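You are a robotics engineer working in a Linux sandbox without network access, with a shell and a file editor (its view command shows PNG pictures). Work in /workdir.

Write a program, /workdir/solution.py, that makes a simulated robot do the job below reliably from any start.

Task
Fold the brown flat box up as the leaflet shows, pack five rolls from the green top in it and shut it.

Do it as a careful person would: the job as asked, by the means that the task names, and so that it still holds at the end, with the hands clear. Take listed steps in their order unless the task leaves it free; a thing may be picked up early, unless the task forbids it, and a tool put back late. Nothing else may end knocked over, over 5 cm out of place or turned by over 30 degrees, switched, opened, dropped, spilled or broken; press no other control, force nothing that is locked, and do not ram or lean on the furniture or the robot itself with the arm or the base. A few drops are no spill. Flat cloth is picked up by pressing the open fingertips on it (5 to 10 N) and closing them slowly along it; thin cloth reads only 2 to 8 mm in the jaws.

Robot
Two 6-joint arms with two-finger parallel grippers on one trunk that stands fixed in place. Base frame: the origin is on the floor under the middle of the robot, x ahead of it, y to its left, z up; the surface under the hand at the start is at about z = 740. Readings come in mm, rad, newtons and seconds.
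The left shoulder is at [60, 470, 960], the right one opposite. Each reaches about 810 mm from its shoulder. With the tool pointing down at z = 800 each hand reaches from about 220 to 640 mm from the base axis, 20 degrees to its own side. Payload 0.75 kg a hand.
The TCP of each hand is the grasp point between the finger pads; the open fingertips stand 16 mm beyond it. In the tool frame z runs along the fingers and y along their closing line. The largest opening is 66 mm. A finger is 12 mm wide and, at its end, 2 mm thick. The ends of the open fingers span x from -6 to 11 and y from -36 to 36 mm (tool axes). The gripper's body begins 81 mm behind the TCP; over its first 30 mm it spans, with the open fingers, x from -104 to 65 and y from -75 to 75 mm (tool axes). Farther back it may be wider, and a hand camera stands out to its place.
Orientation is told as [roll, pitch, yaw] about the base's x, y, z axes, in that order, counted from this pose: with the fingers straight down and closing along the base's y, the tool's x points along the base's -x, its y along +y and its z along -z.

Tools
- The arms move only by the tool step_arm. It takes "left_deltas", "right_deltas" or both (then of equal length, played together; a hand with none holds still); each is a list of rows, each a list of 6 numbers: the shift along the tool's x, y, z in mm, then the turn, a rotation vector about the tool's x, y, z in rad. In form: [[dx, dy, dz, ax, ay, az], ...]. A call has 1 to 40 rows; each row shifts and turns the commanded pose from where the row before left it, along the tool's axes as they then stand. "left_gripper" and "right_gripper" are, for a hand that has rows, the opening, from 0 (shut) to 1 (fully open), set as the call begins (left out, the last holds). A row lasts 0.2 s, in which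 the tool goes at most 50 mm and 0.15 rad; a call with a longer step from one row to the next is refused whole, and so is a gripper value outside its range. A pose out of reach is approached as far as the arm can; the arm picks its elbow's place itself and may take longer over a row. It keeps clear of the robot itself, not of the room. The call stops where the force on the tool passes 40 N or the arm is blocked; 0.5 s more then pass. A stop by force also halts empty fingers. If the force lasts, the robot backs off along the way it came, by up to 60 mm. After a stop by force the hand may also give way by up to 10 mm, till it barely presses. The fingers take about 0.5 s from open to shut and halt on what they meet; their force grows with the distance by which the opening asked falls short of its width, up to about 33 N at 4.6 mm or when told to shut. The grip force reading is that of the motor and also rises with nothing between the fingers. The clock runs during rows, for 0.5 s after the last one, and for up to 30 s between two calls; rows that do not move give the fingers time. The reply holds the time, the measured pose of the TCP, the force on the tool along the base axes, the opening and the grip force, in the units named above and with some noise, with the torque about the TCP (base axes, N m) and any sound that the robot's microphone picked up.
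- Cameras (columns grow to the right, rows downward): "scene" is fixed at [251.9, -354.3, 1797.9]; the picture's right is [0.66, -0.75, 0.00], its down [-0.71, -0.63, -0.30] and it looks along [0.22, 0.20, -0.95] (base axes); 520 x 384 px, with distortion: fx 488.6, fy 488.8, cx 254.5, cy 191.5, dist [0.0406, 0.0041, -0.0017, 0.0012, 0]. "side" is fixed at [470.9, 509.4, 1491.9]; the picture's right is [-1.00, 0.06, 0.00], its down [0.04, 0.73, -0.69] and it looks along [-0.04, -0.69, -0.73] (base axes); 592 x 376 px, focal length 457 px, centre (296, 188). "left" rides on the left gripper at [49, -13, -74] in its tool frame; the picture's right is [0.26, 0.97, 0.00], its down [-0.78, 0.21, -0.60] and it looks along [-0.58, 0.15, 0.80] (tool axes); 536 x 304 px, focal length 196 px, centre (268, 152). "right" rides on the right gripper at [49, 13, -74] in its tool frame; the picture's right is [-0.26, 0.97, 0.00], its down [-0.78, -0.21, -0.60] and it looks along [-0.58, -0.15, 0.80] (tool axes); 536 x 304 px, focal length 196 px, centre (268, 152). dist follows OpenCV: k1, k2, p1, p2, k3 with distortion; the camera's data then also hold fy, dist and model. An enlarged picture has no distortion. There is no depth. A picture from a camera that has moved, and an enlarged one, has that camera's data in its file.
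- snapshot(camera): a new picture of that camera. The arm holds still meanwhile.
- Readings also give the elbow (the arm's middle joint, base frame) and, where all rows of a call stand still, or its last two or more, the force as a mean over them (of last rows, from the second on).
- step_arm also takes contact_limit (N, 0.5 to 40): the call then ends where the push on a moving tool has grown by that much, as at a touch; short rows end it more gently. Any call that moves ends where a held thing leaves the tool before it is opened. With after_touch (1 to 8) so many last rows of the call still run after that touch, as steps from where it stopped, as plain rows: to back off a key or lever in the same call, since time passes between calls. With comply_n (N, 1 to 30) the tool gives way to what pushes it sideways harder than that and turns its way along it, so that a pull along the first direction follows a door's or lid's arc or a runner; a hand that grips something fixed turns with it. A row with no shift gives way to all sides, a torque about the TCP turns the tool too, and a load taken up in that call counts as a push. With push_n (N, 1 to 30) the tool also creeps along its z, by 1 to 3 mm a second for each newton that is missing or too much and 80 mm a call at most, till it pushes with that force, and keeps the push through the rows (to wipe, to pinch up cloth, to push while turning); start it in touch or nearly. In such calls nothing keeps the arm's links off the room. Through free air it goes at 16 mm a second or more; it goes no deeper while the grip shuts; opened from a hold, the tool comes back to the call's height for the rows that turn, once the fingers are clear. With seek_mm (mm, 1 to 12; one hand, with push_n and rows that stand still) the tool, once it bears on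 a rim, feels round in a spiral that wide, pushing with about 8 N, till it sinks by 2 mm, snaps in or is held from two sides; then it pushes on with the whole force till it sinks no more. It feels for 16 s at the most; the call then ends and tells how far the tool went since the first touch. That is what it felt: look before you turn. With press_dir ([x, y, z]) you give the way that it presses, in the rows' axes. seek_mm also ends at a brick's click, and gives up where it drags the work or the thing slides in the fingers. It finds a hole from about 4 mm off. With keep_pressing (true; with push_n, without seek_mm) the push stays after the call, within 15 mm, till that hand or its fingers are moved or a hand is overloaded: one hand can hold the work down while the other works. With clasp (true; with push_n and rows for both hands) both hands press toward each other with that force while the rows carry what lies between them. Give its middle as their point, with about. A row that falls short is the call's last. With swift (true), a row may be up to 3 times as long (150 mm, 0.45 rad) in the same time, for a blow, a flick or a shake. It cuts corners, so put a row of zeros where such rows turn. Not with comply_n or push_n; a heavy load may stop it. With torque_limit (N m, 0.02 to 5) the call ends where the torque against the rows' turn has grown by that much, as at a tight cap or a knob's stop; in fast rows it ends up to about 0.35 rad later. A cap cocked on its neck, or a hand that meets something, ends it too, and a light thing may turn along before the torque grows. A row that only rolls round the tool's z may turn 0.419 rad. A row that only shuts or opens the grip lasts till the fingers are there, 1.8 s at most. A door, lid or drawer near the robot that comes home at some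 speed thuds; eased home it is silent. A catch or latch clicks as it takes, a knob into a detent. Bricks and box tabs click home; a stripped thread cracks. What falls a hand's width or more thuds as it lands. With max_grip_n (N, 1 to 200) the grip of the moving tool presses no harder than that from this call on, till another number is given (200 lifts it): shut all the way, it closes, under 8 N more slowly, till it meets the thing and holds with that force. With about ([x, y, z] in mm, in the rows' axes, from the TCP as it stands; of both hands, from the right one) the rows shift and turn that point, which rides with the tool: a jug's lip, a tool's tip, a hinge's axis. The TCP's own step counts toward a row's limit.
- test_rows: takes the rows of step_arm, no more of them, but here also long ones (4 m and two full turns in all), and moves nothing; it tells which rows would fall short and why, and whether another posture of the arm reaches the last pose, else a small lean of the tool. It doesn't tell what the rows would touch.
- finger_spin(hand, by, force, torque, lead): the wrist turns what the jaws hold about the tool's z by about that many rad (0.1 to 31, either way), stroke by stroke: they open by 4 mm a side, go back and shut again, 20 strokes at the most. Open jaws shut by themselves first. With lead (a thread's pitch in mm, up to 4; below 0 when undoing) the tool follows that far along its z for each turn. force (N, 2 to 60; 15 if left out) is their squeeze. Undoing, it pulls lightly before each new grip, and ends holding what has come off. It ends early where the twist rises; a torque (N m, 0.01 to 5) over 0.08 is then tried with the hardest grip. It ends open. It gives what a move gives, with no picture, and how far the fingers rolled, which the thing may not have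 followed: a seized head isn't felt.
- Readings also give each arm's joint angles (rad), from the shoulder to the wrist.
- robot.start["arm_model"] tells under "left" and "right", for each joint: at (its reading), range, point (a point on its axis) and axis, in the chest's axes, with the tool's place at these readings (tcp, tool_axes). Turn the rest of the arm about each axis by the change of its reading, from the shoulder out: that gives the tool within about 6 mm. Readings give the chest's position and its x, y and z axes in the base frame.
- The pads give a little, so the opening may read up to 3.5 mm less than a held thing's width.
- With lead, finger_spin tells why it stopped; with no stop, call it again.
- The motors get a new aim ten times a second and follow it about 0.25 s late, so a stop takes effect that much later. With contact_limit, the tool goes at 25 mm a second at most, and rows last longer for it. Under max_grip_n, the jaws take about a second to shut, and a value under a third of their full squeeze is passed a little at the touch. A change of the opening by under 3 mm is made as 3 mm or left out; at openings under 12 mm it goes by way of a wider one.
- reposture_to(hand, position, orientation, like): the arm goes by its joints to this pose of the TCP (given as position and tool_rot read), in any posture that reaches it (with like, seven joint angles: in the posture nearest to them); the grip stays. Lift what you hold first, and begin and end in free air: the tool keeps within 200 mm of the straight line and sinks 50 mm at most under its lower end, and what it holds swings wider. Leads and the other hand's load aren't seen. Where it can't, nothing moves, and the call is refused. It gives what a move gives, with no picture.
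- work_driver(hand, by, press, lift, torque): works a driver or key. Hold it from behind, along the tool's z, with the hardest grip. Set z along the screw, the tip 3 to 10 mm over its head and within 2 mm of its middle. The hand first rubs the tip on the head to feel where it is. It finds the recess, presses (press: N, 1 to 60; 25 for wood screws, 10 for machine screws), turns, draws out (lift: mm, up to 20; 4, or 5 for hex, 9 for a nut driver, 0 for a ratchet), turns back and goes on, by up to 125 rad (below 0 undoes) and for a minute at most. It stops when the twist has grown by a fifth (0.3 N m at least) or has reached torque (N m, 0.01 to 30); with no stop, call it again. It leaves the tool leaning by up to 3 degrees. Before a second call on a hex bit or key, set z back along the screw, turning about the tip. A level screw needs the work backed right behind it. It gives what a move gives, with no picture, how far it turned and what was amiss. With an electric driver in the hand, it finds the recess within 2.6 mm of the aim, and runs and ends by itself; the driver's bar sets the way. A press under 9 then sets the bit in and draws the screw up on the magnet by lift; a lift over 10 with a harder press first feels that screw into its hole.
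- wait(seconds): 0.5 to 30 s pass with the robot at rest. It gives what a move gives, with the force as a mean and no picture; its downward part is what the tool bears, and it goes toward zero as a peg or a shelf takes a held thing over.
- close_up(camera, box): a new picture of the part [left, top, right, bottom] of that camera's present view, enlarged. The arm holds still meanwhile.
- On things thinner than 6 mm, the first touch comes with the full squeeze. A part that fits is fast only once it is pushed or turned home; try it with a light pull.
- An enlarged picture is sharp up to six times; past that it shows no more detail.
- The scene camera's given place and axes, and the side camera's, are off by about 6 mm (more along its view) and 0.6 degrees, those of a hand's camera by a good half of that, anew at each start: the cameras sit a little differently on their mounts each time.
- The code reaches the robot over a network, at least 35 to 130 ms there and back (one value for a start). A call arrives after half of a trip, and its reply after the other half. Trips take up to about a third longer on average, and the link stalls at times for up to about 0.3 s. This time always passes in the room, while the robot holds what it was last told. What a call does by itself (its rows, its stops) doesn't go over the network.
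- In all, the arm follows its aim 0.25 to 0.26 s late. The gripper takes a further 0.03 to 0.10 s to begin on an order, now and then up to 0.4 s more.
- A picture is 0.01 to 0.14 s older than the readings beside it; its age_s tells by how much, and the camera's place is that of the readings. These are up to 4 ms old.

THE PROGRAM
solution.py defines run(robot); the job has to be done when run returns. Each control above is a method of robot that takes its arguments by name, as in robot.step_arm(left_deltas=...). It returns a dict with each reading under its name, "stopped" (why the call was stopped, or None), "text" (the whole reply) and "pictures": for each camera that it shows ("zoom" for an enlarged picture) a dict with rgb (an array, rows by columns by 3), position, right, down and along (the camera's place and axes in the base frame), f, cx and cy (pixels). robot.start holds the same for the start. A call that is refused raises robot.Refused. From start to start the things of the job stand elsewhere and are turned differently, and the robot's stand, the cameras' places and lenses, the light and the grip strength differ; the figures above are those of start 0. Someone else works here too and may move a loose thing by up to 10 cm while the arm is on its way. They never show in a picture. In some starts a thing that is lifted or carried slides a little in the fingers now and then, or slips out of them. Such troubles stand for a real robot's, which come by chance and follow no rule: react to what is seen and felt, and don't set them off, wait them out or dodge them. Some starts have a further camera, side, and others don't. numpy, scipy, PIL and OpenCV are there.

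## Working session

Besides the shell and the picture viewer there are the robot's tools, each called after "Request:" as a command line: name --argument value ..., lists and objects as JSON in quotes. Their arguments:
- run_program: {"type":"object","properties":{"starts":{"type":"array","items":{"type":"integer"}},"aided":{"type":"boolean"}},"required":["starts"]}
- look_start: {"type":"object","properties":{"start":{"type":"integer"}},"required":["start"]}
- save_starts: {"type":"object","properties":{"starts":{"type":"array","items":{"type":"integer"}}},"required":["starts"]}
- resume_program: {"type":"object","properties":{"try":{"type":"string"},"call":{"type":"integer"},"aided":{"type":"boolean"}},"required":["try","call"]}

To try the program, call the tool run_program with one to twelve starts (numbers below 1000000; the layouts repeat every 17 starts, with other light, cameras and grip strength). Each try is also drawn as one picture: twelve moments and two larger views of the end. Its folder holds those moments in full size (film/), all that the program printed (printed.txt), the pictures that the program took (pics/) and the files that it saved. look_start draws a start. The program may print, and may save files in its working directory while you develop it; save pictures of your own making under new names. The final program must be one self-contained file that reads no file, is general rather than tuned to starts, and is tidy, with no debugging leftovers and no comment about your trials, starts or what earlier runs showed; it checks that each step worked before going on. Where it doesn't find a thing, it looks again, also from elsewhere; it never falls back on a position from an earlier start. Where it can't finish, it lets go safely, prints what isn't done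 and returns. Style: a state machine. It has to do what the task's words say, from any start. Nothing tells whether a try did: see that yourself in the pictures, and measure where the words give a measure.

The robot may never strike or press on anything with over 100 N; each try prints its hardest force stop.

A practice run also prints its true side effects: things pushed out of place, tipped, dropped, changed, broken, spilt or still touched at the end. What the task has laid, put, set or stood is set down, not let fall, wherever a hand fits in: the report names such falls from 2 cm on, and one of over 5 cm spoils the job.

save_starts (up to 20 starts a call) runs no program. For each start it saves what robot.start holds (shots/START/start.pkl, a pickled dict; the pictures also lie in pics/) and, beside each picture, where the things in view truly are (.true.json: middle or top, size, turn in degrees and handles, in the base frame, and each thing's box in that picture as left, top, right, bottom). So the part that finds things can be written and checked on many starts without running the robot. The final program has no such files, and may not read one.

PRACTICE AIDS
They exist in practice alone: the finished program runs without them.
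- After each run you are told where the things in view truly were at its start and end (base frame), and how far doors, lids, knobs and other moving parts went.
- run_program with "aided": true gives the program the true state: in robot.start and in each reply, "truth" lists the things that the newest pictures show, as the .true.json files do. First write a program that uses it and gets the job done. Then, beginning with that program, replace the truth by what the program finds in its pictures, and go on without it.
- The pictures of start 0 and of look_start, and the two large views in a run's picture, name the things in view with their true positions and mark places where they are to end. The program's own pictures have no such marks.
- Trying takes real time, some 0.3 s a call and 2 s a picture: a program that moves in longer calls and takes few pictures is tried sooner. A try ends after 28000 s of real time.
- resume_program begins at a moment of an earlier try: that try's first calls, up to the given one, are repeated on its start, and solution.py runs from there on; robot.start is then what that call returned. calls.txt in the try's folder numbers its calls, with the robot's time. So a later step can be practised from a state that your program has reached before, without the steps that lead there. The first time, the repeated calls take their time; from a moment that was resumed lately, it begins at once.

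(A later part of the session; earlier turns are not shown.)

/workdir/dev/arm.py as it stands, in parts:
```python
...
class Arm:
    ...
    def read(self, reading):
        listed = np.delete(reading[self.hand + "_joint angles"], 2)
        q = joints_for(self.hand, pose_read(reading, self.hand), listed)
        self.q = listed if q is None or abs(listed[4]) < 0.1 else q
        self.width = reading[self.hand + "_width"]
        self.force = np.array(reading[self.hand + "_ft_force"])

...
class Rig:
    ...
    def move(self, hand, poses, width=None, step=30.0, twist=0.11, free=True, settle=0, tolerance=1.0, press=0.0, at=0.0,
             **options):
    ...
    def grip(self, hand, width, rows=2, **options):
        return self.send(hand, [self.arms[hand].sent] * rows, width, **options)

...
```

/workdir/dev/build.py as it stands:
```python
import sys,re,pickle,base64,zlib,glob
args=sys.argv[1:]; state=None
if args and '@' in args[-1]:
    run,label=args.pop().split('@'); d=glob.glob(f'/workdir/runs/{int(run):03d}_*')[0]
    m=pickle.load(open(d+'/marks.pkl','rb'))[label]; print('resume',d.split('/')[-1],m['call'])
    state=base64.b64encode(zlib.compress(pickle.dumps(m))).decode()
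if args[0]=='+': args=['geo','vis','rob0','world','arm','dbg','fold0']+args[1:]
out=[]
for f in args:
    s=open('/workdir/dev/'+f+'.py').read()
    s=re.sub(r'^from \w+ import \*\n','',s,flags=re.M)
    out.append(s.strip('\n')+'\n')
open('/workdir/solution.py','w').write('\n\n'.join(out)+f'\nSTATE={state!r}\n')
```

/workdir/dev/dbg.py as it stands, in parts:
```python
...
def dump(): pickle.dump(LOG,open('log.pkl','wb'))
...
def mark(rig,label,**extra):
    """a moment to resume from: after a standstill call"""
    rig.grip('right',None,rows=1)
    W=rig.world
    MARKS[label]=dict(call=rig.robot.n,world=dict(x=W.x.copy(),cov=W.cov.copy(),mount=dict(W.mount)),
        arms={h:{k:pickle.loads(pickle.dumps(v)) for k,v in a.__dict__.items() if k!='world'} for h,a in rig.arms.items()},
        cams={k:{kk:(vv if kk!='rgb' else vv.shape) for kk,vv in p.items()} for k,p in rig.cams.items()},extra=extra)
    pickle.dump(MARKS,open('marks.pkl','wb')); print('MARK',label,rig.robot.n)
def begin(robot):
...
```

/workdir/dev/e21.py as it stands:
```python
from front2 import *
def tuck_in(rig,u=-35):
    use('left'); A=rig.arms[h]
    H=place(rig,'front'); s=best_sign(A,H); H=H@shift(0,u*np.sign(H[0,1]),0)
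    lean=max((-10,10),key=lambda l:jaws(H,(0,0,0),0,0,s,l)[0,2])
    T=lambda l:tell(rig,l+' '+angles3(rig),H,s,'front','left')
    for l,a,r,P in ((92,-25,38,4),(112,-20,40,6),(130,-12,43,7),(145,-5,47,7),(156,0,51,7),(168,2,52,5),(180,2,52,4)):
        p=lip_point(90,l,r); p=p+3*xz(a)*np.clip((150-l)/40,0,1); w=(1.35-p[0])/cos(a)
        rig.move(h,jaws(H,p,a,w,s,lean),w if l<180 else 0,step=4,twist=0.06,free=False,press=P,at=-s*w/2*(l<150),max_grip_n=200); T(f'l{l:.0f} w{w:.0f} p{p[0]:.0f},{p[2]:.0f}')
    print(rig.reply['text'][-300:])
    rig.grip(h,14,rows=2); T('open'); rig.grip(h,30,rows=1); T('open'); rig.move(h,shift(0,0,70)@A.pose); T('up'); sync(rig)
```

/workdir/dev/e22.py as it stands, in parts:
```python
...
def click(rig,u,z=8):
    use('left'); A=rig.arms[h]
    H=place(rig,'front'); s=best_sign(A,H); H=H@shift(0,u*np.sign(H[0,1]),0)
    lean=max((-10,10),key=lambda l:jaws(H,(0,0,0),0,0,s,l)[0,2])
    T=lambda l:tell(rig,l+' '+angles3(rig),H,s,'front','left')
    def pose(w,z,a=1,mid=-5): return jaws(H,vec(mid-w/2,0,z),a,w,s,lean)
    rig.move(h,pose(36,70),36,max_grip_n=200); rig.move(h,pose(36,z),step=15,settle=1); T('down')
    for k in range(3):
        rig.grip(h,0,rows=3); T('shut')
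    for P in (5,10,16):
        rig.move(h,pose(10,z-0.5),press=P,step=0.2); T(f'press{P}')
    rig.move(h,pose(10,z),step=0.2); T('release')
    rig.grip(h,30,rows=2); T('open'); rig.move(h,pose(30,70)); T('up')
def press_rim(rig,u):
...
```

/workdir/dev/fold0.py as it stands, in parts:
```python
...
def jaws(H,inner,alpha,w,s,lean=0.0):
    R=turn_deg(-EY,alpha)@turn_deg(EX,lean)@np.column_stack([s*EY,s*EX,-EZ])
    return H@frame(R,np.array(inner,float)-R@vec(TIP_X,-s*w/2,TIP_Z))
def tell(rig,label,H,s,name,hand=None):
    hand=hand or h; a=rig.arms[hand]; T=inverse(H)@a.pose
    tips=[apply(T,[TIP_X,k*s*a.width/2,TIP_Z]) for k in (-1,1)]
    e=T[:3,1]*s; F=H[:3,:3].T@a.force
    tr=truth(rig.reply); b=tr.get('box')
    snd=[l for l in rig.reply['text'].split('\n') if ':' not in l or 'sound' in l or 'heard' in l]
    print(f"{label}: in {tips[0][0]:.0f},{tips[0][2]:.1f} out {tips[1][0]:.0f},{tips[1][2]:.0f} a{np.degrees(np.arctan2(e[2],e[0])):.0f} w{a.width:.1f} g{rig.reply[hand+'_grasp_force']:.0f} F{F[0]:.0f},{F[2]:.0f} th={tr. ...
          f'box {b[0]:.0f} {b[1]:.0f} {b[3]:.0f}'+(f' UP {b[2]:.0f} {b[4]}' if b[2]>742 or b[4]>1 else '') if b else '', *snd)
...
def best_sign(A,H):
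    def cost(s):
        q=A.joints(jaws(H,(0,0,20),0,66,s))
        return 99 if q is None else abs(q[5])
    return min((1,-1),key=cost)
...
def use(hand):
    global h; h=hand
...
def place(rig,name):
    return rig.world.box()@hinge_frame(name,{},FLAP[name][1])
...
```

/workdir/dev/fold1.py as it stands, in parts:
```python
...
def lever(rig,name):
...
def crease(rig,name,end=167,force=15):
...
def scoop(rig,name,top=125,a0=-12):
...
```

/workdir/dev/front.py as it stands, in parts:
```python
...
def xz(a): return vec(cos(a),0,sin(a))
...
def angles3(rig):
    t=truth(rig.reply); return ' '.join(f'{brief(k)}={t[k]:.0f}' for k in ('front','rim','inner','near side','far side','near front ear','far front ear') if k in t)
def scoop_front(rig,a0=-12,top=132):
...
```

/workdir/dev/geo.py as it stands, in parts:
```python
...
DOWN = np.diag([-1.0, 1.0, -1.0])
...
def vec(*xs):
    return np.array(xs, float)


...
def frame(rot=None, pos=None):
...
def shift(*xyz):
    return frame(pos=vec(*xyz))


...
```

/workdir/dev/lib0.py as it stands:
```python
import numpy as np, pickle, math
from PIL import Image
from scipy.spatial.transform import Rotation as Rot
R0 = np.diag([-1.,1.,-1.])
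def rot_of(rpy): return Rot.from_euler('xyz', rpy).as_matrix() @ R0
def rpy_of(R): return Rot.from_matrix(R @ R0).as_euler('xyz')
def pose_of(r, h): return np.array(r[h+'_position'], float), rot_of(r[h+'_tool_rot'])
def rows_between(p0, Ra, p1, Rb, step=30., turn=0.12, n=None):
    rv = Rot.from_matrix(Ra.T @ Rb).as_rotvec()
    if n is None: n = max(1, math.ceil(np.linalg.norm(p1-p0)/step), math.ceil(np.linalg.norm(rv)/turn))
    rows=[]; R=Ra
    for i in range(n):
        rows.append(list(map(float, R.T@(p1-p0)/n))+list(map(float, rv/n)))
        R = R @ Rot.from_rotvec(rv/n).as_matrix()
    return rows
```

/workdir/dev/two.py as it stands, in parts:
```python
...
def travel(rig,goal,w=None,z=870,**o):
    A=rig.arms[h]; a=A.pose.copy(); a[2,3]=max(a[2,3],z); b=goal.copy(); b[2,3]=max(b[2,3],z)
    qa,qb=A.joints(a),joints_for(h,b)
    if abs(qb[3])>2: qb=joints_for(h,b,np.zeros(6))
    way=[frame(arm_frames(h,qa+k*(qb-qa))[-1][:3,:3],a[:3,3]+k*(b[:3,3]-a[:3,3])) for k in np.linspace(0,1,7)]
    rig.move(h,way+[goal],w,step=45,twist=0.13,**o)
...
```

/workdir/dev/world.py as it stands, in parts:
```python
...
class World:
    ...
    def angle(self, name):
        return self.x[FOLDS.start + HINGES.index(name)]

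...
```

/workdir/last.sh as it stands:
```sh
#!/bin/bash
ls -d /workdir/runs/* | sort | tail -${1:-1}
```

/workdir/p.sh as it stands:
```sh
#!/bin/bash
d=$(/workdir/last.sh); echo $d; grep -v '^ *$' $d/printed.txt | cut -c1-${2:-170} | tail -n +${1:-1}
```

Request:
resume_program --try "039_start2" --call 422 --aided true

```text
start 2: the program ran to its end; ended at 627 s after 26 calls; force stops 1, the hardest at 40 N; side effects: none; picture: runs/041_start2/film.png
truly, at the start (base frame, mm): brown flat box middle [435.0, -249.0, 741.0], turned 179.0 degrees; roll middle [347.0, 76.0, 750.0], turned -33.0 degrees; brown flat box inside top [435.0, -250.0, 743.0], turned 179.0 degrees; roll middle [310.0, -24.0, 750.0], turned -65.0 degrees; roll middle [440.0, -20.0, 750.0], turned 10.0 degrees; roll middle [447.0, 82.0, 750.0], turned 29.0 degrees; roll middle [556.0, 22.0, 750.0], turned 82.0 degrees; brown flat box right side middle [302.0, -246.0, 741.0], turned to 0.0 degrees (shut 90.0, open 0.0); brown flat box front wall middle [437.0, -140.0, 741.0], turned to -0.0 degrees (shut 90.0, open 0.0); brown flat box back wall middle [433.0, -357.0, 741.0], turned to -0.0 degrees (shut 90.0, open 0.0); brown flat box right front ear middle [304.0, -139.0, 741.0], turned to -0.0 degrees (shut 90.0, open 0.0); brown flat box wall top middle [438.0, -111.0, 741.0], turned to -0.0 degrees (shut 90.0, open 0.0); brown flat box right back ear middle [300.0, -354.0, 741.0], turned to 0.0 degrees (shut 90.0, open 0.0); brown flat box inner wall middle [438.0, -81.0, 741.0], turned to -0.0 degrees (shut 90.0, open 0.0); brown flat box left side middle [568.0, -251.0, 741.0], turned to 0.0 degrees (shut 90.0, open 0.0); brown flat box left front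 ear middle [570.0, -144.0, 741.0], turned to -0.0 degrees (shut 90.0, open 0.0)
truly, at the end (base frame, mm): brown flat box middle [394.0, -110.0, 742.0], turned 179.0 degrees; roll middle [301.0, 292.0, 750.0], turned -16.0 degrees; brown flat box inside top [394.0, -111.0, 743.0], turned 179.0 degrees; roll middle [395.0, 292.0, 750.0], turned 46.0 degrees; roll middle [310.0, 202.0, 750.0], turned -48.0 degrees; roll middle [442.0, 201.0, 750.0], turned 27.0 degrees; roll middle [556.0, 22.0, 750.0], turned 82.0 degrees; brown flat box wall top middle [396.0, -31.0, 796.0], turned to 69.9 degrees (shut 90.0, open 0.0); brown flat box inner wall middle [395.0, -35.0, 771.0], turned to 107.8 degrees (shut 90.0, open 0.0); brown flat box front wall middle [396.0, -28.0, 768.0], turned to 89.7 degrees (shut 90.0, open 0.0); brown flat box left side middle [501.0, -112.0, 768.0], turned to 88.3 degrees (shut 90.0, open 0.0); brown flat box left back ear middle [472.0, -201.0, 769.0], turned to 67.7 degrees (shut 90.0, open 0.0); brown flat box left front ear middle [474.0, -33.0, 769.0], turned to 89.6 degrees (shut 90.0, open 0.0); brown flat box right side middle [286.0, -107.0, 768.0], turned to 88.3 degrees (shut 90.0, open 0.0); brown flat box back wall middle [391.0, -218.0, 742.0], turned to -0.0 degrees (shut 90.0, open 0.0); brown flat box right back ear middle [311.0, -198.0, 769.0], turned to 65.9 degrees (shut 90.0, open 0.0)
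truly, parts that move: brown flat box right side turns from 90 (shut) to 0 (open) degrees: 0 at the start, 0 to 88.4 on the way, 88.3 at the end; brown flat box front wall turns from 90 (shut) to 0 (open) degrees: -0 at the start, -0 to 90 on the way, 89.7 at the end; brown flat box back wall turns from 90 (shut) to 0 (open) degrees: -0 at the start, -0.4 to 0.1 on the way, -0 at the end; brown flat box right front ear turns from 90 (shut) to 0 (open) degrees: -0 at the start, -0 to -0 on the way, -0 at the end; brown flat box wall top turns from 90 (shut) to 0 (open) degrees: -0 at the start, -0 to 71.9 on the way, 69.9 at the end; brown flat box right back ear turns from 90 (shut) to 0 (open) degrees: 0 at the start, 0 to 66.1 on the way, 65.9 at the end; brown flat box inner wall turns from 90 (shut) to 0 (open) degrees: -0 at the start, -0 to 110.8 on the way, 107.8 at the end; brown flat box left side turns from 90 (shut) to 0 (open) degrees: 0 at the start, 0 to 88.4 on the way, 88.3 at the end
```

```bash
/workdir/p.sh 9 420
```

```text
/workdir/runs/041_start2
open front=90 rim=70 inner=108 NS=88 FS=88: in -22,7.7 out 8,8 a1 w30.0 g0 F9,1 th=89.8 box 393 -109 -1
up front=90 rim=70 inner=108 NS=88 FS=88: in -21,69.9 out 9,70 a1 w30.0 g0 F3,-7 th=89.8 box 393 -109 -1
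over front=90 rim=70 inner=108 NS=88 FS=88: in -7,63.3 out -7,63 a-0 w0.0 g25 F2,-7 th=89.8 box 393 -109 -1
touch front=90 rim=70 inner=108 NS=88 FS=88: in -7,60.5 out -7,60 a-1 w0.0 g24 F-5,4 th=89.8 box 393 -109 -1
press4 front=90 rim=70 inner=108 NS=88 FS=88: in -7,58.2 out -7,58 a-1 w0.0 g25 F10,11 th=89.8 box 393 -109 -1
press8 front=90 rim=70 inner=108 NS=88 FS=88: in -7,58.1 out -7,58 a-1 w0.0 g24 F-3,15 th=89.8 box 393 -109 -1
press12 front=90 rim=70 inner=108 NS=88 FS=88: in -7,58.0 out -7,58 a-1 w0.0 g25 F-15,20 th=89.8 box 393 -109 -1
press18 front=90 rim=70 inner=108 NS=88 FS=88: in -7,58.0 out -7,58 a-2 w0.0 g25 F-2,24 th=89.7 box 393 -109 -1
STOPPED stopped in row 2 (left hand): the force on the tool passed its limit at 40 N (the readings are from after the stop); the commanded pose is now the measured one
press24 front=90 rim=70 inner=108 NS=88 FS=88: in -8,57.5 out -6,57 a-3 w1.1 g3 F3,1 th=89.7 box 393 -110 -1
dict_keys(['stopped', 'text', 't', 'left_position', 'left_tool_rot', 'left_ft_force', 'left_ft_torque', 'left_width', 'left_grasp_force', 'left_joint angles', 'left_elbow', 'right_position', 'right_tool_rot', 'right_ft_force', 'right_ft_torque', 'right_width', 'right_grasp_force', 'right_joint angles', 'right_elbow', "left joints allow a turn about the tool's z of", 'chest position', 'chest axes', 'stops so far', 'st
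release front=90 rim=70 inner=108 NS=88 FS=88: in -6,58.6 out -6,59 a-0 w0.0 g0 F13,2 th=89.7 box 394 -110 -1
up front=90 rim=70 inner=108 NS=88 FS=88: in -5,69.6 out -5,70 a-0 w0.0 g0 F1,-6 th=89.7 box 394 -110 -1
MARK clicked 448
```

```bash
cd /workdir/dev; sed -i "s/{t\[k\]:.0f}/{t[k]:.1f}/" front.py; python3 - <<'EOF'
s=open('e22.py').read()
s=s[:s.index('def run')]
s+='''def click2(rig,u,z=8):
    use('left'); A=rig.arms[h]
    H=place(rig,'front'); s=best_sign(A,H); H=H@shift(0,u*np.sign(H[0,1]),0)
    lean=max((-10,10),key=lambda l:jaws(H,(0,0,0),0,0,s,l)[0,2])
    def T(l):
        tell(rig,l+' '+angles3(rig),H,s,'front','left'); print('   ',{k:v for k,v in rig.reply.items() if k not in KEYS})
    KEYS=set(rig.reply)
    def pose(w,z,a=1,mid=-5): return jaws(H,vec(mid-w/2,0,z),a,w,s,lean)
    rig.move(h,pose(36,70),36,max_grip_n=200); rig.move(h,pose(36,z),step=15,settle=1); T('down')
    rig.grip(h,0,rows=3); T('shut')
    for n in (12,7,4,2,1):
        rig.grip(h,0,rows=5,max_grip_n=n); T(f'n{n}')
    rig.grip(h,30,rows=2); T('open')
    for n in (2,4,7):
        rig.grip(h,0,rows=5,max_grip_n=n); T(f'n{n}')
        rig.move(h,pose(10,z-4),step=1,free=False); T('down')
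        rig.grip(h,20,rows=2); rig.move(h,pose(10,z),free=False); T('open')
    rig.move(h,pose(30,70)); T('up')
def run(robot):
  try:
    rig=begin(robot); W=rig.world
    click2(rig,-35,10)
    mark(rig,'clicked')
  finally:
    dump(); print(' '*2600)
'''
open('e22.py','w').write(s)
EOF
python3 build.py + fold1 ear front two front2 e21 e22 "39@tray"
```

```text
resume 039_start2 422
```

Request:
resume_program --try "039_start2" --call 422 --aided true

```text
start 2: the program ran to its end; ended at 632 s after 24 calls; force stops 0; side effects: band box front is still touched; band box inner is still touched; picture: runs/042_start2/film.png
truly, at the start (base frame, mm): brown flat box middle [435.0, -249.0, 741.0], turned 179.0 degrees; roll middle [347.0, 76.0, 750.0], turned -33.0 degrees; brown flat box inside top [435.0, -250.0, 743.0], turned 179.0 degrees; roll middle [310.0, -24.0, 750.0], turned -65.0 degrees; roll middle [440.0, -20.0, 750.0], turned 10.0 degrees; roll middle [447.0, 82.0, 750.0], turned 29.0 degrees; roll middle [556.0, 22.0, 750.0], turned 82.0 degrees; brown flat box right side middle [302.0, -246.0, 741.0], turned to 0.0 degrees (shut 90.0, open 0.0); brown flat box front wall middle [437.0, -140.0, 741.0], turned to -0.0 degrees (shut 90.0, open 0.0); brown flat box back wall middle [433.0, -357.0, 741.0], turned to -0.0 degrees (shut 90.0, open 0.0); brown flat box right front ear middle [304.0, -139.0, 741.0], turned to -0.0 degrees (shut 90.0, open 0.0); brown flat box wall top middle [438.0, -111.0, 741.0], turned to -0.0 degrees (shut 90.0, open 0.0); brown flat box right back ear middle [300.0, -354.0, 741.0], turned to 0.0 degrees (shut 90.0, open 0.0); brown flat box inner wall middle [438.0, -81.0, 741.0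], turned to -0.0 degrees (shut 90.0, open 0.0); brown flat box left side middle [568.0, -251.0, 741.0], turned to 0.0 degrees (shut 90.0, open 0.0); brown flat box left front ear middle [570.0, -144.0, 741.0], turned to -0.0 degrees (shut 90.0, open 0.0)
truly, at the end (base frame, mm): brown flat box middle [394.0, -103.0, 790.0], turned 179.0 degrees; roll middle [301.0, 292.0, 750.0], turned -16.0 degrees; brown flat box inside top [394.0, -105.0, 792.0], turned 179.0 degrees; roll middle [395.0, 292.0, 750.0], turned 46.0 degrees; roll middle [310.0, 202.0, 750.0], turned -48.0 degrees; roll middle [442.0, 201.0, 750.0], turned 27.0 degrees; roll middle [556.0, 22.0, 750.0], turned 82.0 degrees; brown flat box front wall middle [399.0, -27.0, 829.0], turned to 88.8 degrees (shut 90.0, open 0.0); brown flat box inner wall middle [399.0, -39.0, 830.0], turned to 92.6 degrees (shut 90.0, open 0.0); brown flat box left side middle [503.0, -110.0, 807.0], turned to 88.2 degrees (shut 90.0, open 0.0); brown flat box wall top middle [401.0, -34.0, 856.0], turned to 74.3 degrees (shut 90.0, open 0.0); brown flat box left back ear middle [473.0, -198.0, 797.0], turned to 67.7 degrees (shut 90.0, open 0.0); brown flat box right side middle [289.0, -105.0, 826.0], turned to 88.2 degrees (shut 90.0, open 0.0); brown flat box back wall middle [390.0, -210.0, 774.0], turned to 1.2 degrees (shut 90.0, open 0.0); brown flat box right back ear middle [313.0, -195.0, 810.0], turned to 65.8 degrees (shut 90.0, open 0.0); brown flat box left lid wing middle [509.0, -319.0, 751.0], turned to 0.3 degrees (shut 90.0, open 0.0)
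truly, parts that move: brown flat box right side turns from 90 (shut) to 0 (open) degrees: 0 at the start, 0 to 88.4 on the way, 88.2 at the end; brown flat box front wall turns from 90 (shut) to 0 (open) degrees: -0 at the start, -0 to 90.2 on the way, 88.8 at the end; brown flat box back wall turns from 90 (shut) to 0 (open) degrees: -0 at the start, -0 to 1.4 on the way, 1.2 at the end; brown flat box right front ear turns from 90 (shut) to 0 (open) degrees: -0 at the start, -0 to -0 on the way, -0 at the end; brown flat box wall top turns from 90 (shut) to 0 (open) degrees: -0 at the start, -0 to 74.4 on the way, 74.3 at the end; brown flat box right back ear turns from 90 (shut) to 0 (open) degrees: 0 at the start, 0 to 66.1 on the way, 65.8 at the end; brown flat box inner wall turns from 90 (shut) to 0 (open) degrees: -0 at the start, -0 to 110.6 on the way, 92.6 at the end; brown flat box left side turns from 90 (shut) to 0 (open) degrees: 0 at the start, 0 to 88.4 on the way, 88.2 at the end
```

```bash
/workdir/p.sh 1 220 | grep -v '^ *{}'
```

```text
/workdir/runs/042_start2
down front=89.3 rim=71.9 inner=101.3 NS=88.2 FS=88.2: in -22,4.1 out 14,5 a1 w36.1 g0 F20,3 th=89.3 box 390 -108 -2
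    {"left joints allow a turn about the tool's z of": [4.014, -1.92]}
shut front=90.2 rim=69.5 inner=110.6 NS=88.3 FS=88.3: in -8,4.9 out 0,5 a1 w8.4 g33 F19,3 th=90.2 box 391 -108 -2
    {"left joints allow a turn about the tool's z of": [4.014, -1.92]}
n12 front=90.0 rim=70.3 inner=109.8 NS=88.3 FS=88.3: in -9,4.9 out 0,5 a1 w8.7 g14 F9,3 th=90.0 box 391 -108 -2
    {"left joints allow a turn about the tool's z of": [4.014, -1.92]}
n7 front=90.0 rim=70.6 inner=109.5 NS=88.3 FS=88.3: in -9,4.8 out 0,5 a1 w9.1 g8 F8,3 th=90.0 box 392 -108 -2
    {"left joints allow a turn about the tool's z of": [4.014, -1.92]}
n4 front=89.9 rim=71.1 inner=109.0 NS=88.4 FS=88.4: in -9,4.7 out 0,5 a1 w9.1 g4 F9,2 th=89.9 box 392 -109 -2
    {"left joints allow a turn about the tool's z of": [4.014, -1.92]}
n2 front=89.9 rim=71.4 inner=108.7 NS=88.4 FS=88.4: in -9,4.6 out 0,5 a1 w9.1 g4 F8,3 th=89.9 box 392 -109 -2
    {"left joints allow a turn about the tool's z of": [4.014, -1.92]}
n1 front=89.9 rim=71.7 inner=108.4 NS=88.4 FS=88.4: in -9,4.6 out 0,5 a1 w9.1 g3 F9,3 th=89.9 box 392 -109 -2
    {"left joints allow a turn about the tool's z of": [4.014, -1.92]}
open front=88.2 rim=68.6 inner=88.5 NS=88.3 FS=88.3: in -19,4.2 out 11,5 a1 w30.4 g1 F-5,2 th=88.2 box 392 -99 -3
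    {"left joints allow a turn about the tool's z of": [4.014, -1.92]}
n2 front=88.4 rim=69.4 inner=91.6 NS=88.3 FS=88.3: in -17,3.5 out 10,4 a1 w27.0 g1 F-5,2 th=88.4 box 392 -101 -2
    {"left joints allow a turn about the tool's z of": [4.014, -1.92]}
down front=88.4 rim=69.6 inner=91.3 NS=88.3 FS=88.3: in -20,4.6 out 7,5 a1 w27.0 g2 F5,3 th=88.4 box 393 -103 -3
    {"left joints allow a turn about the tool's z of": [4.014, -1.92]}
open front=88.4 rim=69.8 inner=91.1 NS=88.3 FS=88.3: in -20,12.5 out 7,13 a1 w27.0 g2 F0,-6 th=88.4 box 394 -103 -3 UP 747 2
    {"left joints allow a turn about the tool's z of": [4.014, -1.92]}
n4 front=89.1 rim=74.3 inner=96.8 NS=88.2 FS=88.3: in -17,18.0 out 0,18 a1 w17.1 g4 F-7,-5 th=89.1 box 396 -109 -2 UP 751 3
    {"left joints allow a turn about the tool's z of": [4.014, -1.92]}
down front=89.1 rim=74.3 inner=96.8 NS=88.2 FS=88.3: in -17,9.5 out -0,9 a0 w17.1 g5 F-6,4 th=89.1 box 396 -109 -2 UP 744 2
    {"left joints allow a turn about the tool's z of": [4.014, -1.92]}
open front=88.8 rim=73.6 inner=93.5 NS=88.2 FS=88.2: in -16,12.1 out 4,12 a1 w20.5 g1 F0,-6 th=88.8 box 394 -105 -2 UP 744 1
    {"left joints allow a turn about the tool's z of": [4.014, -1.92]}
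n7 front=89.1 rim=74.1 inner=97.1 NS=88.2 FS=88.3: in -15,15.7 out 1,16 a0 w16.0 g6 F-12,-6 th=89.1 box 395 -108 -2 UP 746 2
    {"left joints allow a turn about the tool's z of": [4.014, -1.92]}
down front=89.2 rim=74.0 inner=97.3 NS=88.3 FS=88.3: in -15,9.3 out 1,9 a0 w16.3 g7 F14,6 th=89.2 box 396 -108 -2
    {"left joints allow a turn about the tool's z of": [4.014, -1.92]}
open front=88.9 rim=74.4 inner=93.0 NS=88.2 FS=88.2: in -18,16.8 out 2,17 a0 w20.1 g1 F-23,-5 th=88.9 box 396 -107 -2 UP 747 3
    {"left joints allow a turn about the tool's z of": [4.014, -1.92]}
up front=88.8 rim=74.3 inner=92.6 NS=88.2 FS=88.2: in -17,72.1 out 3,72 a1 w20.1 g2 F2,-7 th=88.8 box 394 -103 -1 UP 790 10
    {"left joints allow a turn about the tool's z of": [4.014, -1.92]}
MARK clicked 446
```

```bash
cd /workdir/dev; python3 - <<'EOF'
s=open('e22.py').read()
s=s[:s.index('def run')]
s+='''def click3(rig,hand,u,z=30,rolls=(-6,0,6,12,18,24),ln=10):
    use(hand); A=rig.arms[h]
    H=place(rig,'front'); s=best_sign(A,H); H=H@shift(0,u*np.sign(H[0,1]),0)
    lean=max((-ln,ln),key=lambda l:jaws(H,(0,0,0),0,0,s,l)[0,2])
    def T(l):
        tell(rig,l+' '+angles3(rig),H,s,'front',hand); print('   ',{k:v for k,v in rig.reply.items() if k not in KEYS and 'joints allow' not in k})
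    KEYS=set(rig.reply)
    def pose(w,z,a=0,mid=-3.5): return jaws(H,vec(mid,0,z)-w/2*xz(a),a,w,s,lean)
    a=rolls[0]
    travel(rig,pose(36,70,a),36,max_grip_n=200); rig.move(h,pose(36,z,a),step=15,settle=1); T('down')
    rig.grip(h,0,rows=3); T('shut')
    for a in rolls[1:]:
        rig.move(h,pose(10,z,a),twist=0.03,press=6); T(f'a{a}')
    rig.grip(h,40,rows=2); T('open')
    rig.move(h,pose(30,70,a)); T('up')
def run(robot):
  try:
    rig=begin(robot); W=rig.world
    click(rig,-55)
    rig.move('left',frame(DOWN,(300,250,950)))
    click3(rig,'right',0,28)
    mark(rig,'clicked')
  finally:
    dump(); print(' '*2600)
'''
s=s.replace("""    for P in (5,10,16):
        rig.move(h,pose(10,z-0.5),press=P,step=0.2); T(f'press{P}')
    rig.move(h,pose(10,z),step=0.2); T('release')
""","").replace("for k in range(3):","for k in range(1):")
open('e22.py','w').write(s)
EOF
python3 build.py + fold1 ear front two front2 e21 e22 "39@tray"
```

```text
resume 039_start2 422
```

Request:
resume_program --try "039_start2" --call 422 --aided true

```text
start 2: the program ran to its end; ended at 629 s after 19 calls; force stops 0; side effects: band box right dust is still touched; picture: runs/043_start2/film.png
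truly, at the start (base frame, mm): brown flat box middle [435.0, -249.0, 741.0], turned 179.0 degrees; roll middle [347.0, 76.0, 750.0], turned -33.0 degrees; brown flat box inside top [435.0, -250.0, 743.0], turned 179.0 degrees; roll middle [310.0, -24.0, 750.0], turned -65.0 degrees; roll middle [440.0, -20.0, 750.0], turned 10.0 degrees; roll middle [447.0, 82.0, 750.0], turned 29.0 degrees; roll middle [556.0, 22.0, 750.0], turned 82.0 degrees; brown flat box right side middle [302.0, -246.0, 741.0], turned to 0.0 degrees (shut 90.0, open 0.0); brown flat box front wall middle [437.0, -140.0, 741.0], turned to -0.0 degrees (shut 90.0, open 0.0); brown flat box back wall middle [433.0, -357.0, 741.0], turned to -0.0 degrees (shut 90.0, open 0.0); brown flat box right front ear middle [304.0, -139.0, 741.0], turned to -0.0 degrees (shut 90.0, open 0.0); brown flat box wall top middle [438.0, -111.0, 741.0], turned to -0.0 degrees (shut 90.0, open 0.0); brown flat box right back ear middle [300.0, -354.0, 741.0], turned to 0.0 degrees (shut 90.0, open 0.0); brown flat box inner wall middle [438.0, -81.0, 741.0], turned to -0.0 degrees (shut 90.0, open 0.0); brown flat box left side middle [568.0, -251.0, 741.0], turned to 0.0 degrees (shut 90.0, open 0.0); brown flat box left front ear middle [570.0, -144.0, 741.0], turned to -0.0 degrees (shut 90.0, open 0.0)
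truly, at the end (base frame, mm): brown flat box middle [336.0, 171.0, 790.0], turned 173.0 degrees; roll middle [301.0, 292.0, 750.0], turned -16.0 degrees; brown flat box inside top [336.0, 169.0, 791.0], turned 173.0 degrees; roll middle [395.0, 292.0, 750.0], turned 46.0 degrees; roll middle [310.0, 202.0, 750.0], turned -48.0 degrees; roll middle [443.0, 200.0, 750.0], turned 30.0 degrees; roll middle [556.0, 22.0, 750.0], turned 82.0 degrees; brown flat box left lid wing middle [429.0, -56.0, 763.0], turned to 5.3 degrees (shut 90.0, open 0.0); brown flat box lid middle [312.0, -39.0, 794.0], turned to 1.0 degrees (shut 90.0, open 0.0); brown flat box left back ear middle [416.0, 67.0, 796.0], turned to 57.7 degrees (shut 90.0, open 0.0); brown flat box right front ear middle [276.0, 262.0, 842.0], turned to 79.2 degrees (shut 90.0, open 0.0); brown flat box inner wall middle [362.0, 258.0, 845.0], turned to 54.8 degrees (shut 90.0, open 0.0); brown flat box back wall middle [323.0, 63.0, 790.0], turned to 1.2 degrees (shut 90.0, open 0.0); brown flat box lid flap middle [301.0, -137.0, 798.0], turned to 1.1 degrees (shut 90.0, open 0.0); brown flat box wall top middle [362.0, 283.0, 833.0], turned to 52.3 degrees (shut 90.0, open 0.0); brown flat box right side middle [237.0, 183.0, 845.0], turned to 80.1 degrees (shut 90.0, open 0.0)
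truly, parts that move: brown flat box right side turns from 90 (shut) to 0 (open) degrees: 0 at the start, 0 to 88.3 on the way, 80.1 at the end; brown flat box front wall turns from 90 (shut) to 0 (open) degrees: -0 at the start, -0 to 90.1 on the way, 50.4 at the end; brown flat box back wall turns from 90 (shut) to 0 (open) degrees: -0 at the start, -0 to 11 on the way, 1.2 at the end; brown flat box right front ear turns from 90 (shut) to 0 (open) degrees: -0 at the start, -0 to 79.2 on the way, 79.2 at the end; brown flat box wall top turns from 90 (shut) to 0 (open) degrees: -0 at the start, -0 to 71.9 on the way, 52.3 at the end; brown flat box right back ear turns from 90 (shut) to 0 (open) degrees: 0 at the start, 0 to 66.1 on the way, 65.9 at the end; brown flat box inner wall turns from 90 (shut) to 0 (open) degrees: -0 at the start, -0 to 110.8 on the way, 54.8 at the end; brown flat box left side turns from 90 (shut) to 0 (open) degrees: 0 at the start, 0 to 88.3 on the way, 88.2 at the end
```

```bash
/workdir/p.sh 1 220 | grep -v '^ *{}'
```

```text
/workdir/runs/043_start2
down front=89.3 rim=71.9 inner=101.3 NS=88.2 FS=88.2: in -23,4.6 out 13,5 a1 w36.1 g0 F19,2 th=89.3 box 390 -108 -2
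shut front=90.1 rim=69.3 inner=110.8 NS=88.3 FS=88.3: in -9,5.0 out -1,5 a1 w8.4 g33 F14,3 th=90.1 box 391 -109 -2
open front=88.3 rim=70.4 inner=88.5 NS=88.2 FS=88.2: in -20,4.7 out 9,5 a1 w28.9 g2 F12,3 th=88.3 box 391 -101 -2
up front=88.3 rim=70.6 inner=87.6 NS=88.2 FS=88.2: in -20,69.1 out 9,69 a1 w28.9 g2 F3,-7 th=88.3 box 390 -99 -1 UP 788 10
down front=73.4 rim=52.4 inner=55.0 NS=84.4: in -21,25.4 out 15,22 a-6 w35.7 g0 F0,-3 th=73.4 box 330 196 0 UP 833 31
shut front=51.0 rim=52.3 inner=54.9 NS=80.4: in -3,24.2 out -3,24 a-6 w0.0 g26 F7,-3 th=51.0 box 325 189 -3 UP 795 19
    {'left_mean force': [5.73, -5.91, -1.88], 'right_mean force': [5.45, 9.58, -3.03]}
a0 front=50.9 rim=52.3 inner=54.9 NS=80.3: in -4,19.1 out -4,19 a-0 w0.0 g26 F16,0 th=50.9 box 325 188 -3 UP 797 21
a6 front=50.9 rim=52.3 inner=54.9 NS=80.3: in -4,18.9 out -4,19 a6 w0.0 g26 F15,0 th=50.9 box 325 188 -3 UP 797 21
a12 front=50.9 rim=52.3 inner=54.9 NS=80.3: in -5,19.1 out -5,19 a11 w0.0 g26 F13,1 th=50.9 box 325 187 -3 UP 797 21
a18 front=50.9 rim=52.3 inner=54.9 NS=80.3: in -5,19.1 out -5,19 a17 w0.0 g26 F14,0 th=50.9 box 325 187 -3 UP 797 21
a24 front=50.9 rim=52.3 inner=54.9 NS=80.3: in -5,19.1 out -5,19 a23 w0.0 g26 F11,0 th=50.9 box 325 187 -3 UP 797 21
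open front=50.4 rim=52.3 inner=54.8 NS=80.1: in -22,14.3 out 14,30 a24 w39.5 g0 F4,0 th=50.4 box 340 171 -6 UP 797 23
    {'left_mean force': [4.11, -3.98, -2.22], 'right_mean force': [4.3, 5.98, 0.66]}
up front=50.4 rim=52.3 inner=54.8 NS=80.1: in -22,53.2 out 14,69 a24 w39.9 g0 F-2,-8 th=50.4 box 336 171 -7 UP 790 16
MARK clicked 441
```

```bash
cd /workdir; ls runs/002*/ runs/003*/ runs/004*/ runs/005*/ | head -80; cat dev/rect.py | head -30
```

```text
runs/002_start4/:
box_a.png
box_all.png
box_b.png
box_c.png
box_d.png
calls.txt
film
film.png
leaf_a.png
leaf_all.png
leaf_b.png
leaf_c.png
leaf_d.png
pics
printed.txt
solution.py

runs/003_start15/:
calls.txt
film
film.png
g0.png
g0t.png
g1.png
g1t.png
g2.png
g2t.png
g3.png
g3t.png
log.pkl
pics
printed.txt
solution.py

runs/004_start14/:
calls.txt
film
film.png
log.pkl
pics
printed.txt
solution.py

runs/005_start14/:
calls.txt
film
film.png
log.pkl
pics
printed.txt
solution.py
import pickle,cv2,numpy as np
from lib0 import *
def proj(c,P):
    d=P-c['position']; z=d@c['along']
    return np.stack([c['cx']+c['f']*(d@c['right'])/z, c['cy']+c['f']*(d@c['down'])/z],-1)
def rect(c,O,A,B,ar,br,s,grid=10,gain=1.0):
    a,b=np.meshgrid(np.arange(ar[0],ar[1],1/s),np.arange(br[0],br[1],1/s))
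    P=O+a[...,None]*A+b[...,None]*B
    uv=proj(c,P).astype(np.float32)-0.5
    im=cv2.remap(np.ascontiguousarray(c['rgb'][:,:,::-1]),uv[...,0],uv[...,1],cv2.INTER_CUBIC)
    im=(255*(im/255.)**(1/gain)).astype(np.uint8)
    if grid:
        ov=im.copy()
        for x in range(int(np.ceil(ar[0]/grid))*grid,int(ar[1]),grid):
            cv2.line(ov,(int((x-ar[0])*s),0),(int((x-ar[0])*s),im.shape[0]),(255,0,0) if x else (0,0,255),1)
            if x%(2*grid)==0: cv2.putText(im,str(x),(int((x-ar[0])*s)-10,12),0,0.4,(0,0,0),1); cv2.putText(ov,str(x),(int((x-ar[0])*s)-10,12),0,0.4,(0,0,0),1)
        for y in range(int(np.ceil(br[0]/grid))*grid,int(br[1]),grid):
            cv2.line(ov,(0,int((y-br[0])*s)),(im.shape[1],int((y-br[0])*s)),(255,0,0) if y else (0,0,255),1)
            if y%(2*grid)==0: cv2.putText(im,str(y),(0,int((y-br[0])*s)+4),0,0.4,(0,0,0),1); cv2.putText(ov,str(y),(0,int((y-br[0])*s)+4),0,0.4,(0,0,0),1)
        im=cv2.addWeighted(im,0.75,ov,0.25,0)
    return im
if __name__=='__main__':
    log=pickle.load(open('runs/003_start15/log.pkl','rb'))
    out=[]
    for n,r,s in log:
        if n in('g0','g1','g2'):
            p,R=pose_of(s,'right'); c=r['pictures']['zoom']
            out.append(rect(c,p,R[:,2],R[:,1] if n!='g2' else R[:,0],(-160,35),(-100,100),4,gain=1.8))
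    cv2.imwrite('tmp/m.png',np.hstack(out[1:]))
```

View /workdir/tmp/blank.png

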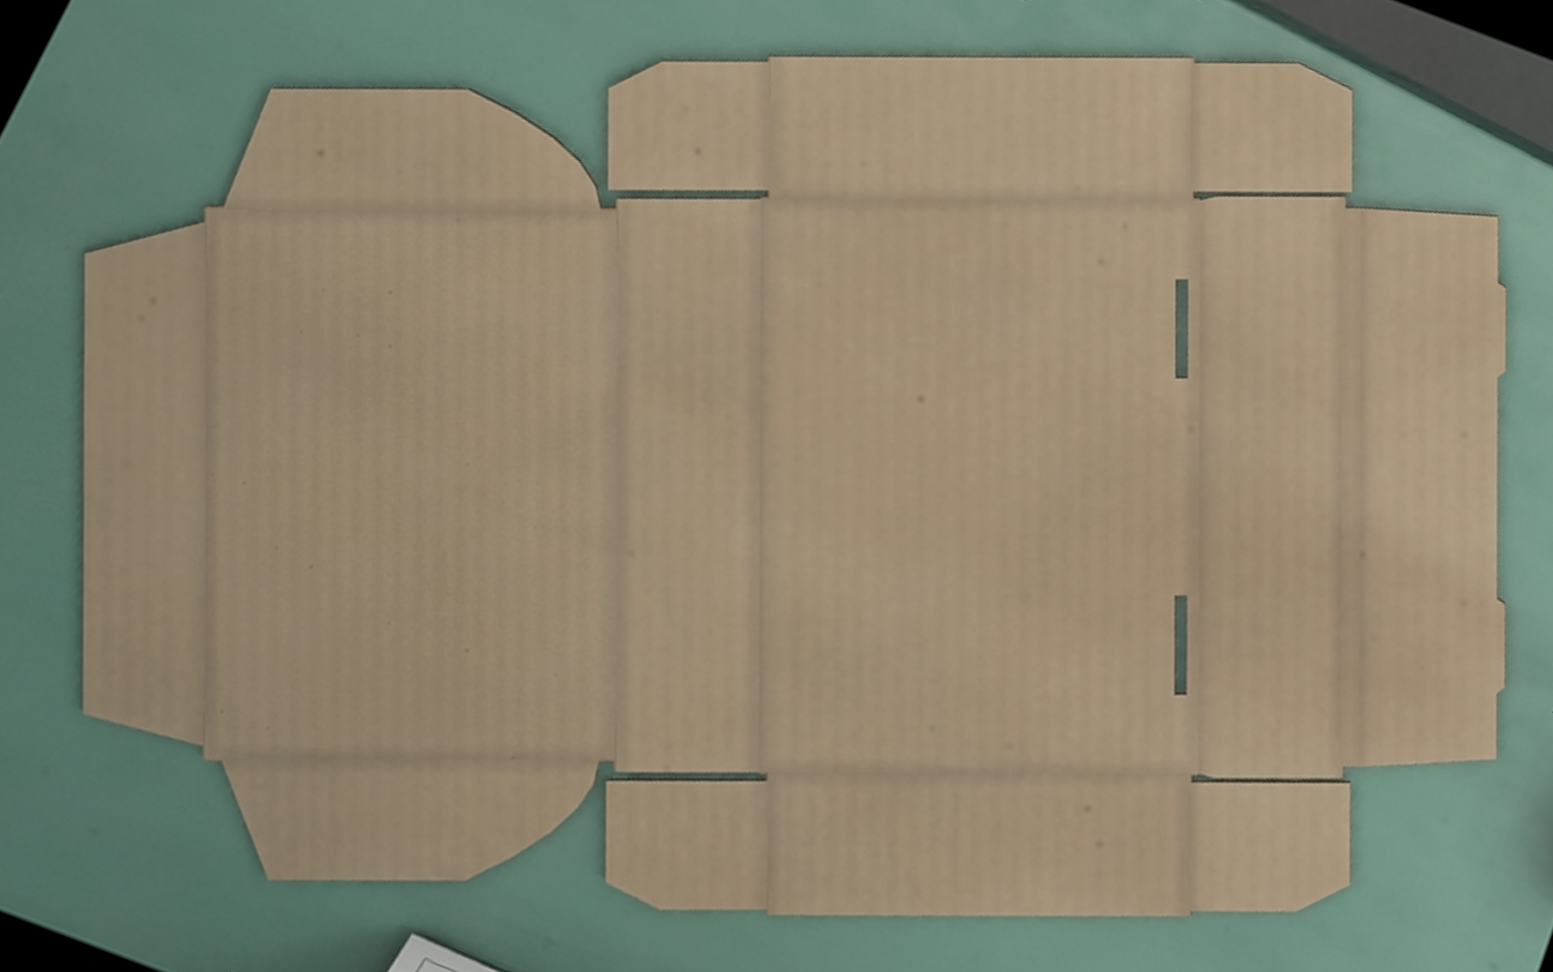

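```bash
cd /workdir/dev; python3 - <<'EOF'
s=open('e22.py').read()
s=s[:s.index('def run')]
s=s.replace("travel(rig,pose(36,70,a),36,max_grip_n=200)","rig.move(h,pose(36,70,a),36,max_grip_n=200)")
s+='''def run(robot):
  try:
    rig=begin(robot); W=rig.world
    click3(rig,'left',-40,22,rolls=(-6,0,5,10,15,18),ln=22)
    mark(rig,'clicked')
  finally:
    dump(); print(' '*2600)
'''
open('e22.py','w').write(s)
EOF
python3 build.py + fold1 ear front two front2 e21 e22 "39@tray"
```

```text
resume 039_start2 422
```

Request:
resume_program --try "039_start2" --call 422 --aided true

```text
start 2: the program ran to its end; ended at 613 s after 12 calls; force stops 0; side effects: none; picture: runs/044_start2/film.png
truly, at the start (base frame, mm): brown flat box middle [435.0, -249.0, 741.0], turned 179.0 degrees; roll middle [347.0, 76.0, 750.0], turned -33.0 degrees; brown flat box inside top [435.0, -250.0, 743.0], turned 179.0 degrees; roll middle [310.0, -24.0, 750.0], turned -65.0 degrees; roll middle [440.0, -20.0, 750.0], turned 10.0 degrees; roll middle [447.0, 82.0, 750.0], turned 29.0 degrees; roll middle [556.0, 22.0, 750.0], turned 82.0 degrees; brown flat box right side middle [302.0, -246.0, 741.0], turned to 0.0 degrees (shut 90.0, open 0.0); brown flat box front wall middle [437.0, -140.0, 741.0], turned to -0.0 degrees (shut 90.0, open 0.0); brown flat box back wall middle [433.0, -357.0, 741.0], turned to -0.0 degrees (shut 90.0, open 0.0); brown flat box right front ear middle [304.0, -139.0, 741.0], turned to -0.0 degrees (shut 90.0, open 0.0); brown flat box wall top middle [438.0, -111.0, 741.0], turned to -0.0 degrees (shut 90.0, open 0.0); brown flat box right back ear middle [300.0, -354.0, 741.0], turned to 0.0 degrees (shut 90.0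, open 0.0); brown flat box inner wall middle [438.0, -81.0, 741.0], turned to -0.0 degrees (shut 90.0, open 0.0); brown flat box left side middle [568.0, -251.0, 741.0], turned to 0.0 degrees (shut 90.0, open 0.0); brown flat box left front ear middle [570.0, -144.0, 741.0], turned to -0.0 degrees (shut 90.0, open 0.0)
truly, at the end (base frame, mm): brown flat box middle [388.0, -113.0, 742.0], turned 180.0 degrees; roll middle [301.0, 292.0, 750.0], turned -16.0 degrees; brown flat box inside top [388.0, -115.0, 743.0], turned 180.0 degrees; roll middle [395.0, 292.0, 750.0], turned 46.0 degrees; roll middle [310.0, 202.0, 750.0], turned -48.0 degrees; roll middle [442.0, 201.0, 750.0], turned 27.0 degrees; roll middle [556.0, 22.0, 750.0], turned 82.0 degrees; brown flat box wall top middle [388.0, -34.0, 795.0], turned to 81.1 degrees (shut 90.0, open 0.0); brown flat box inner wall middle [388.0, -38.0, 770.0], turned to 98.1 degrees (shut 90.0, open 0.0); brown flat box front wall middle [388.0, -31.0, 768.0], turned to 89.5 degrees (shut 90.0, open 0.0); brown flat box left side middle [495.0, -113.0, 768.0], turned to 88.9 degrees (shut 90.0, open 0.0); brown flat box left back ear middle [468.0, -202.0, 769.0], turned to 67.8 degrees (shut 90.0, open 0.0); brown flat box right side middle [281.0, -112.0, 768.0], turned to 88.9 degrees (shut 90.0, open 0.0); brown flat box back wall middle [388.0, -221.0, 742.0], turned to -0.0 degrees (shut 90.0, open 0.0); brown flat box right back ear middle [308.0, -203.0, 769.0], turned to 66.0 degrees (shut 90.0, open 0.0); brown flat box left lid wing middle [510.0, -328.0, 742.0], turned to 0.3 degrees (shut 90.0, open 0.0)
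truly, parts that move: brown flat box right side turns from 90 (shut) to 0 (open) degrees: 0 at the start, 0 to 88.9 on the way, 88.9 at the end; brown flat box front wall turns from 90 (shut) to 0 (open) degrees: -0 at the start, -0 to 90.5 on the way, 89.5 at the end; brown flat box back wall turns from 90 (shut) to 0 (open) degrees: -0 at the start, -0 to 2.3 on the way, -0 at the end; brown flat box right front ear turns from 90 (shut) to 0 (open) degrees: -0 at the start, -0 to -0 on the way, -0 at the end; brown flat box wall top turns from 90 (shut) to 0 (open) degrees: -0 at the start, -0 to 81.5 on the way, 81.1 at the end; brown flat box right back ear turns from 90 (shut) to 0 (open) degrees: 0 at the start, 0 to 66.1 on the way, 66 at the end; brown flat box inner wall turns from 90 (shut) to 0 (open) degrees: -0 at the start, -0 to 108.9 on the way, 98.1 at the end; brown flat box left side turns from 90 (shut) to 0 (open) degrees: 0 at the start, 0 to 88.9 on the way, 88.9 at the end
```

```bash
/workdir/p.sh 1 220 | grep -v '^ *{}'
```

```text
/workdir/runs/044_start2
down front=89.3 rim=71.9 inner=101.3 NS=88.2 FS=88.2: in -21,21.2 out 15,17 a-6 w36.1 g0 F16,3 th=89.3 box 390 -108 -2
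shut front=89.4 rim=71.7 inner=101.9 NS=88.2 FS=88.2: in -10,20.6 out 2,19 a-6 w12.2 g33 F6,3 th=89.4 box 390 -106 -2
a0 front=89.9 rim=69.5 inner=108.9 NS=88.3 FS=88.3: in -8,19.5 out 2,19 a-0 w9.1 g33 F17,7 th=89.9 box 390 -106 -1
a5 front=90.4 rim=74.9 inner=105.4 NS=88.5 FS=88.5: in -8,18.6 out 1,19 a4 w8.7 g33 F18,7 th=90.4 box 390 -107 -1
a10 front=90.5 rim=79.6 inner=100.8 NS=88.7 FS=88.7: in -10,18.7 out -1,20 a8 w9.5 g33 F19,8 th=90.5 box 388 -109 0 heard: click, click
    {'heard': 'click, click'}
a15 front=90.5 rim=80.5 inner=99.9 NS=88.8 FS=88.8: in -13,21.8 out -2,24 a12 w11.0 g33 F23,11 th=90.5 box 388 -111 0 UP 744 2
a18 front=90.5 rim=81.5 inner=98.9 NS=88.8 FS=88.8: in -15,23.0 out -3,26 a15 w12.2 g33 F22,11 th=90.5 box 388 -113 0 UP 745 2
open front=89.5 rim=81.1 inner=98.1 NS=88.9 FS=88.9: in -26,6.1 out 12,18 a17 w40.3 g0 F-4,2 th=89.5 box 388 -113 0
up front=89.5 rim=81.1 inner=98.1 NS=88.9 FS=88.9: in -25,66.3 out 13,78 a17 w40.3 g0 F3,-7 th=89.5 box 388 -113 0
MARK clicked 434
```

View /workdir/runs/002_start4/leaf_all.png

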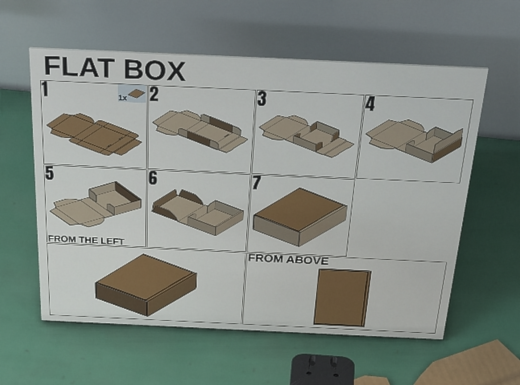

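```bash
cd /workdir/dev; sed -i '/^def run(robot):/,$d' e22.py; cat > e23.py <<'EOF'
from e22 import *
def wing(rig,name,end):
    W=rig.world; use('right')
    for k in range(6):
        if W.angle(name)>=16: break
        lever(rig,name)
    scoop(rig,name)
    mark(rig,name+' scooped')
    if end: crease(rig,name,end=end,force=18)
def run(robot):
  try:
    rig=begin(robot); W=rig.world
    rig.move('left',frame(DOWN,(300,200,950)))
    wing(rig,'near wing',170)
    mark(rig,'near wing')
    wing(rig,'far wing',170)
    mark(rig,'wings')
  finally:
    dump(); print(' '*2600)
EOF
python3 build.py + fold1 ear front two front2 e21 e22 e23 "44@clicked"
```

```text
resume 044_start2 434
```

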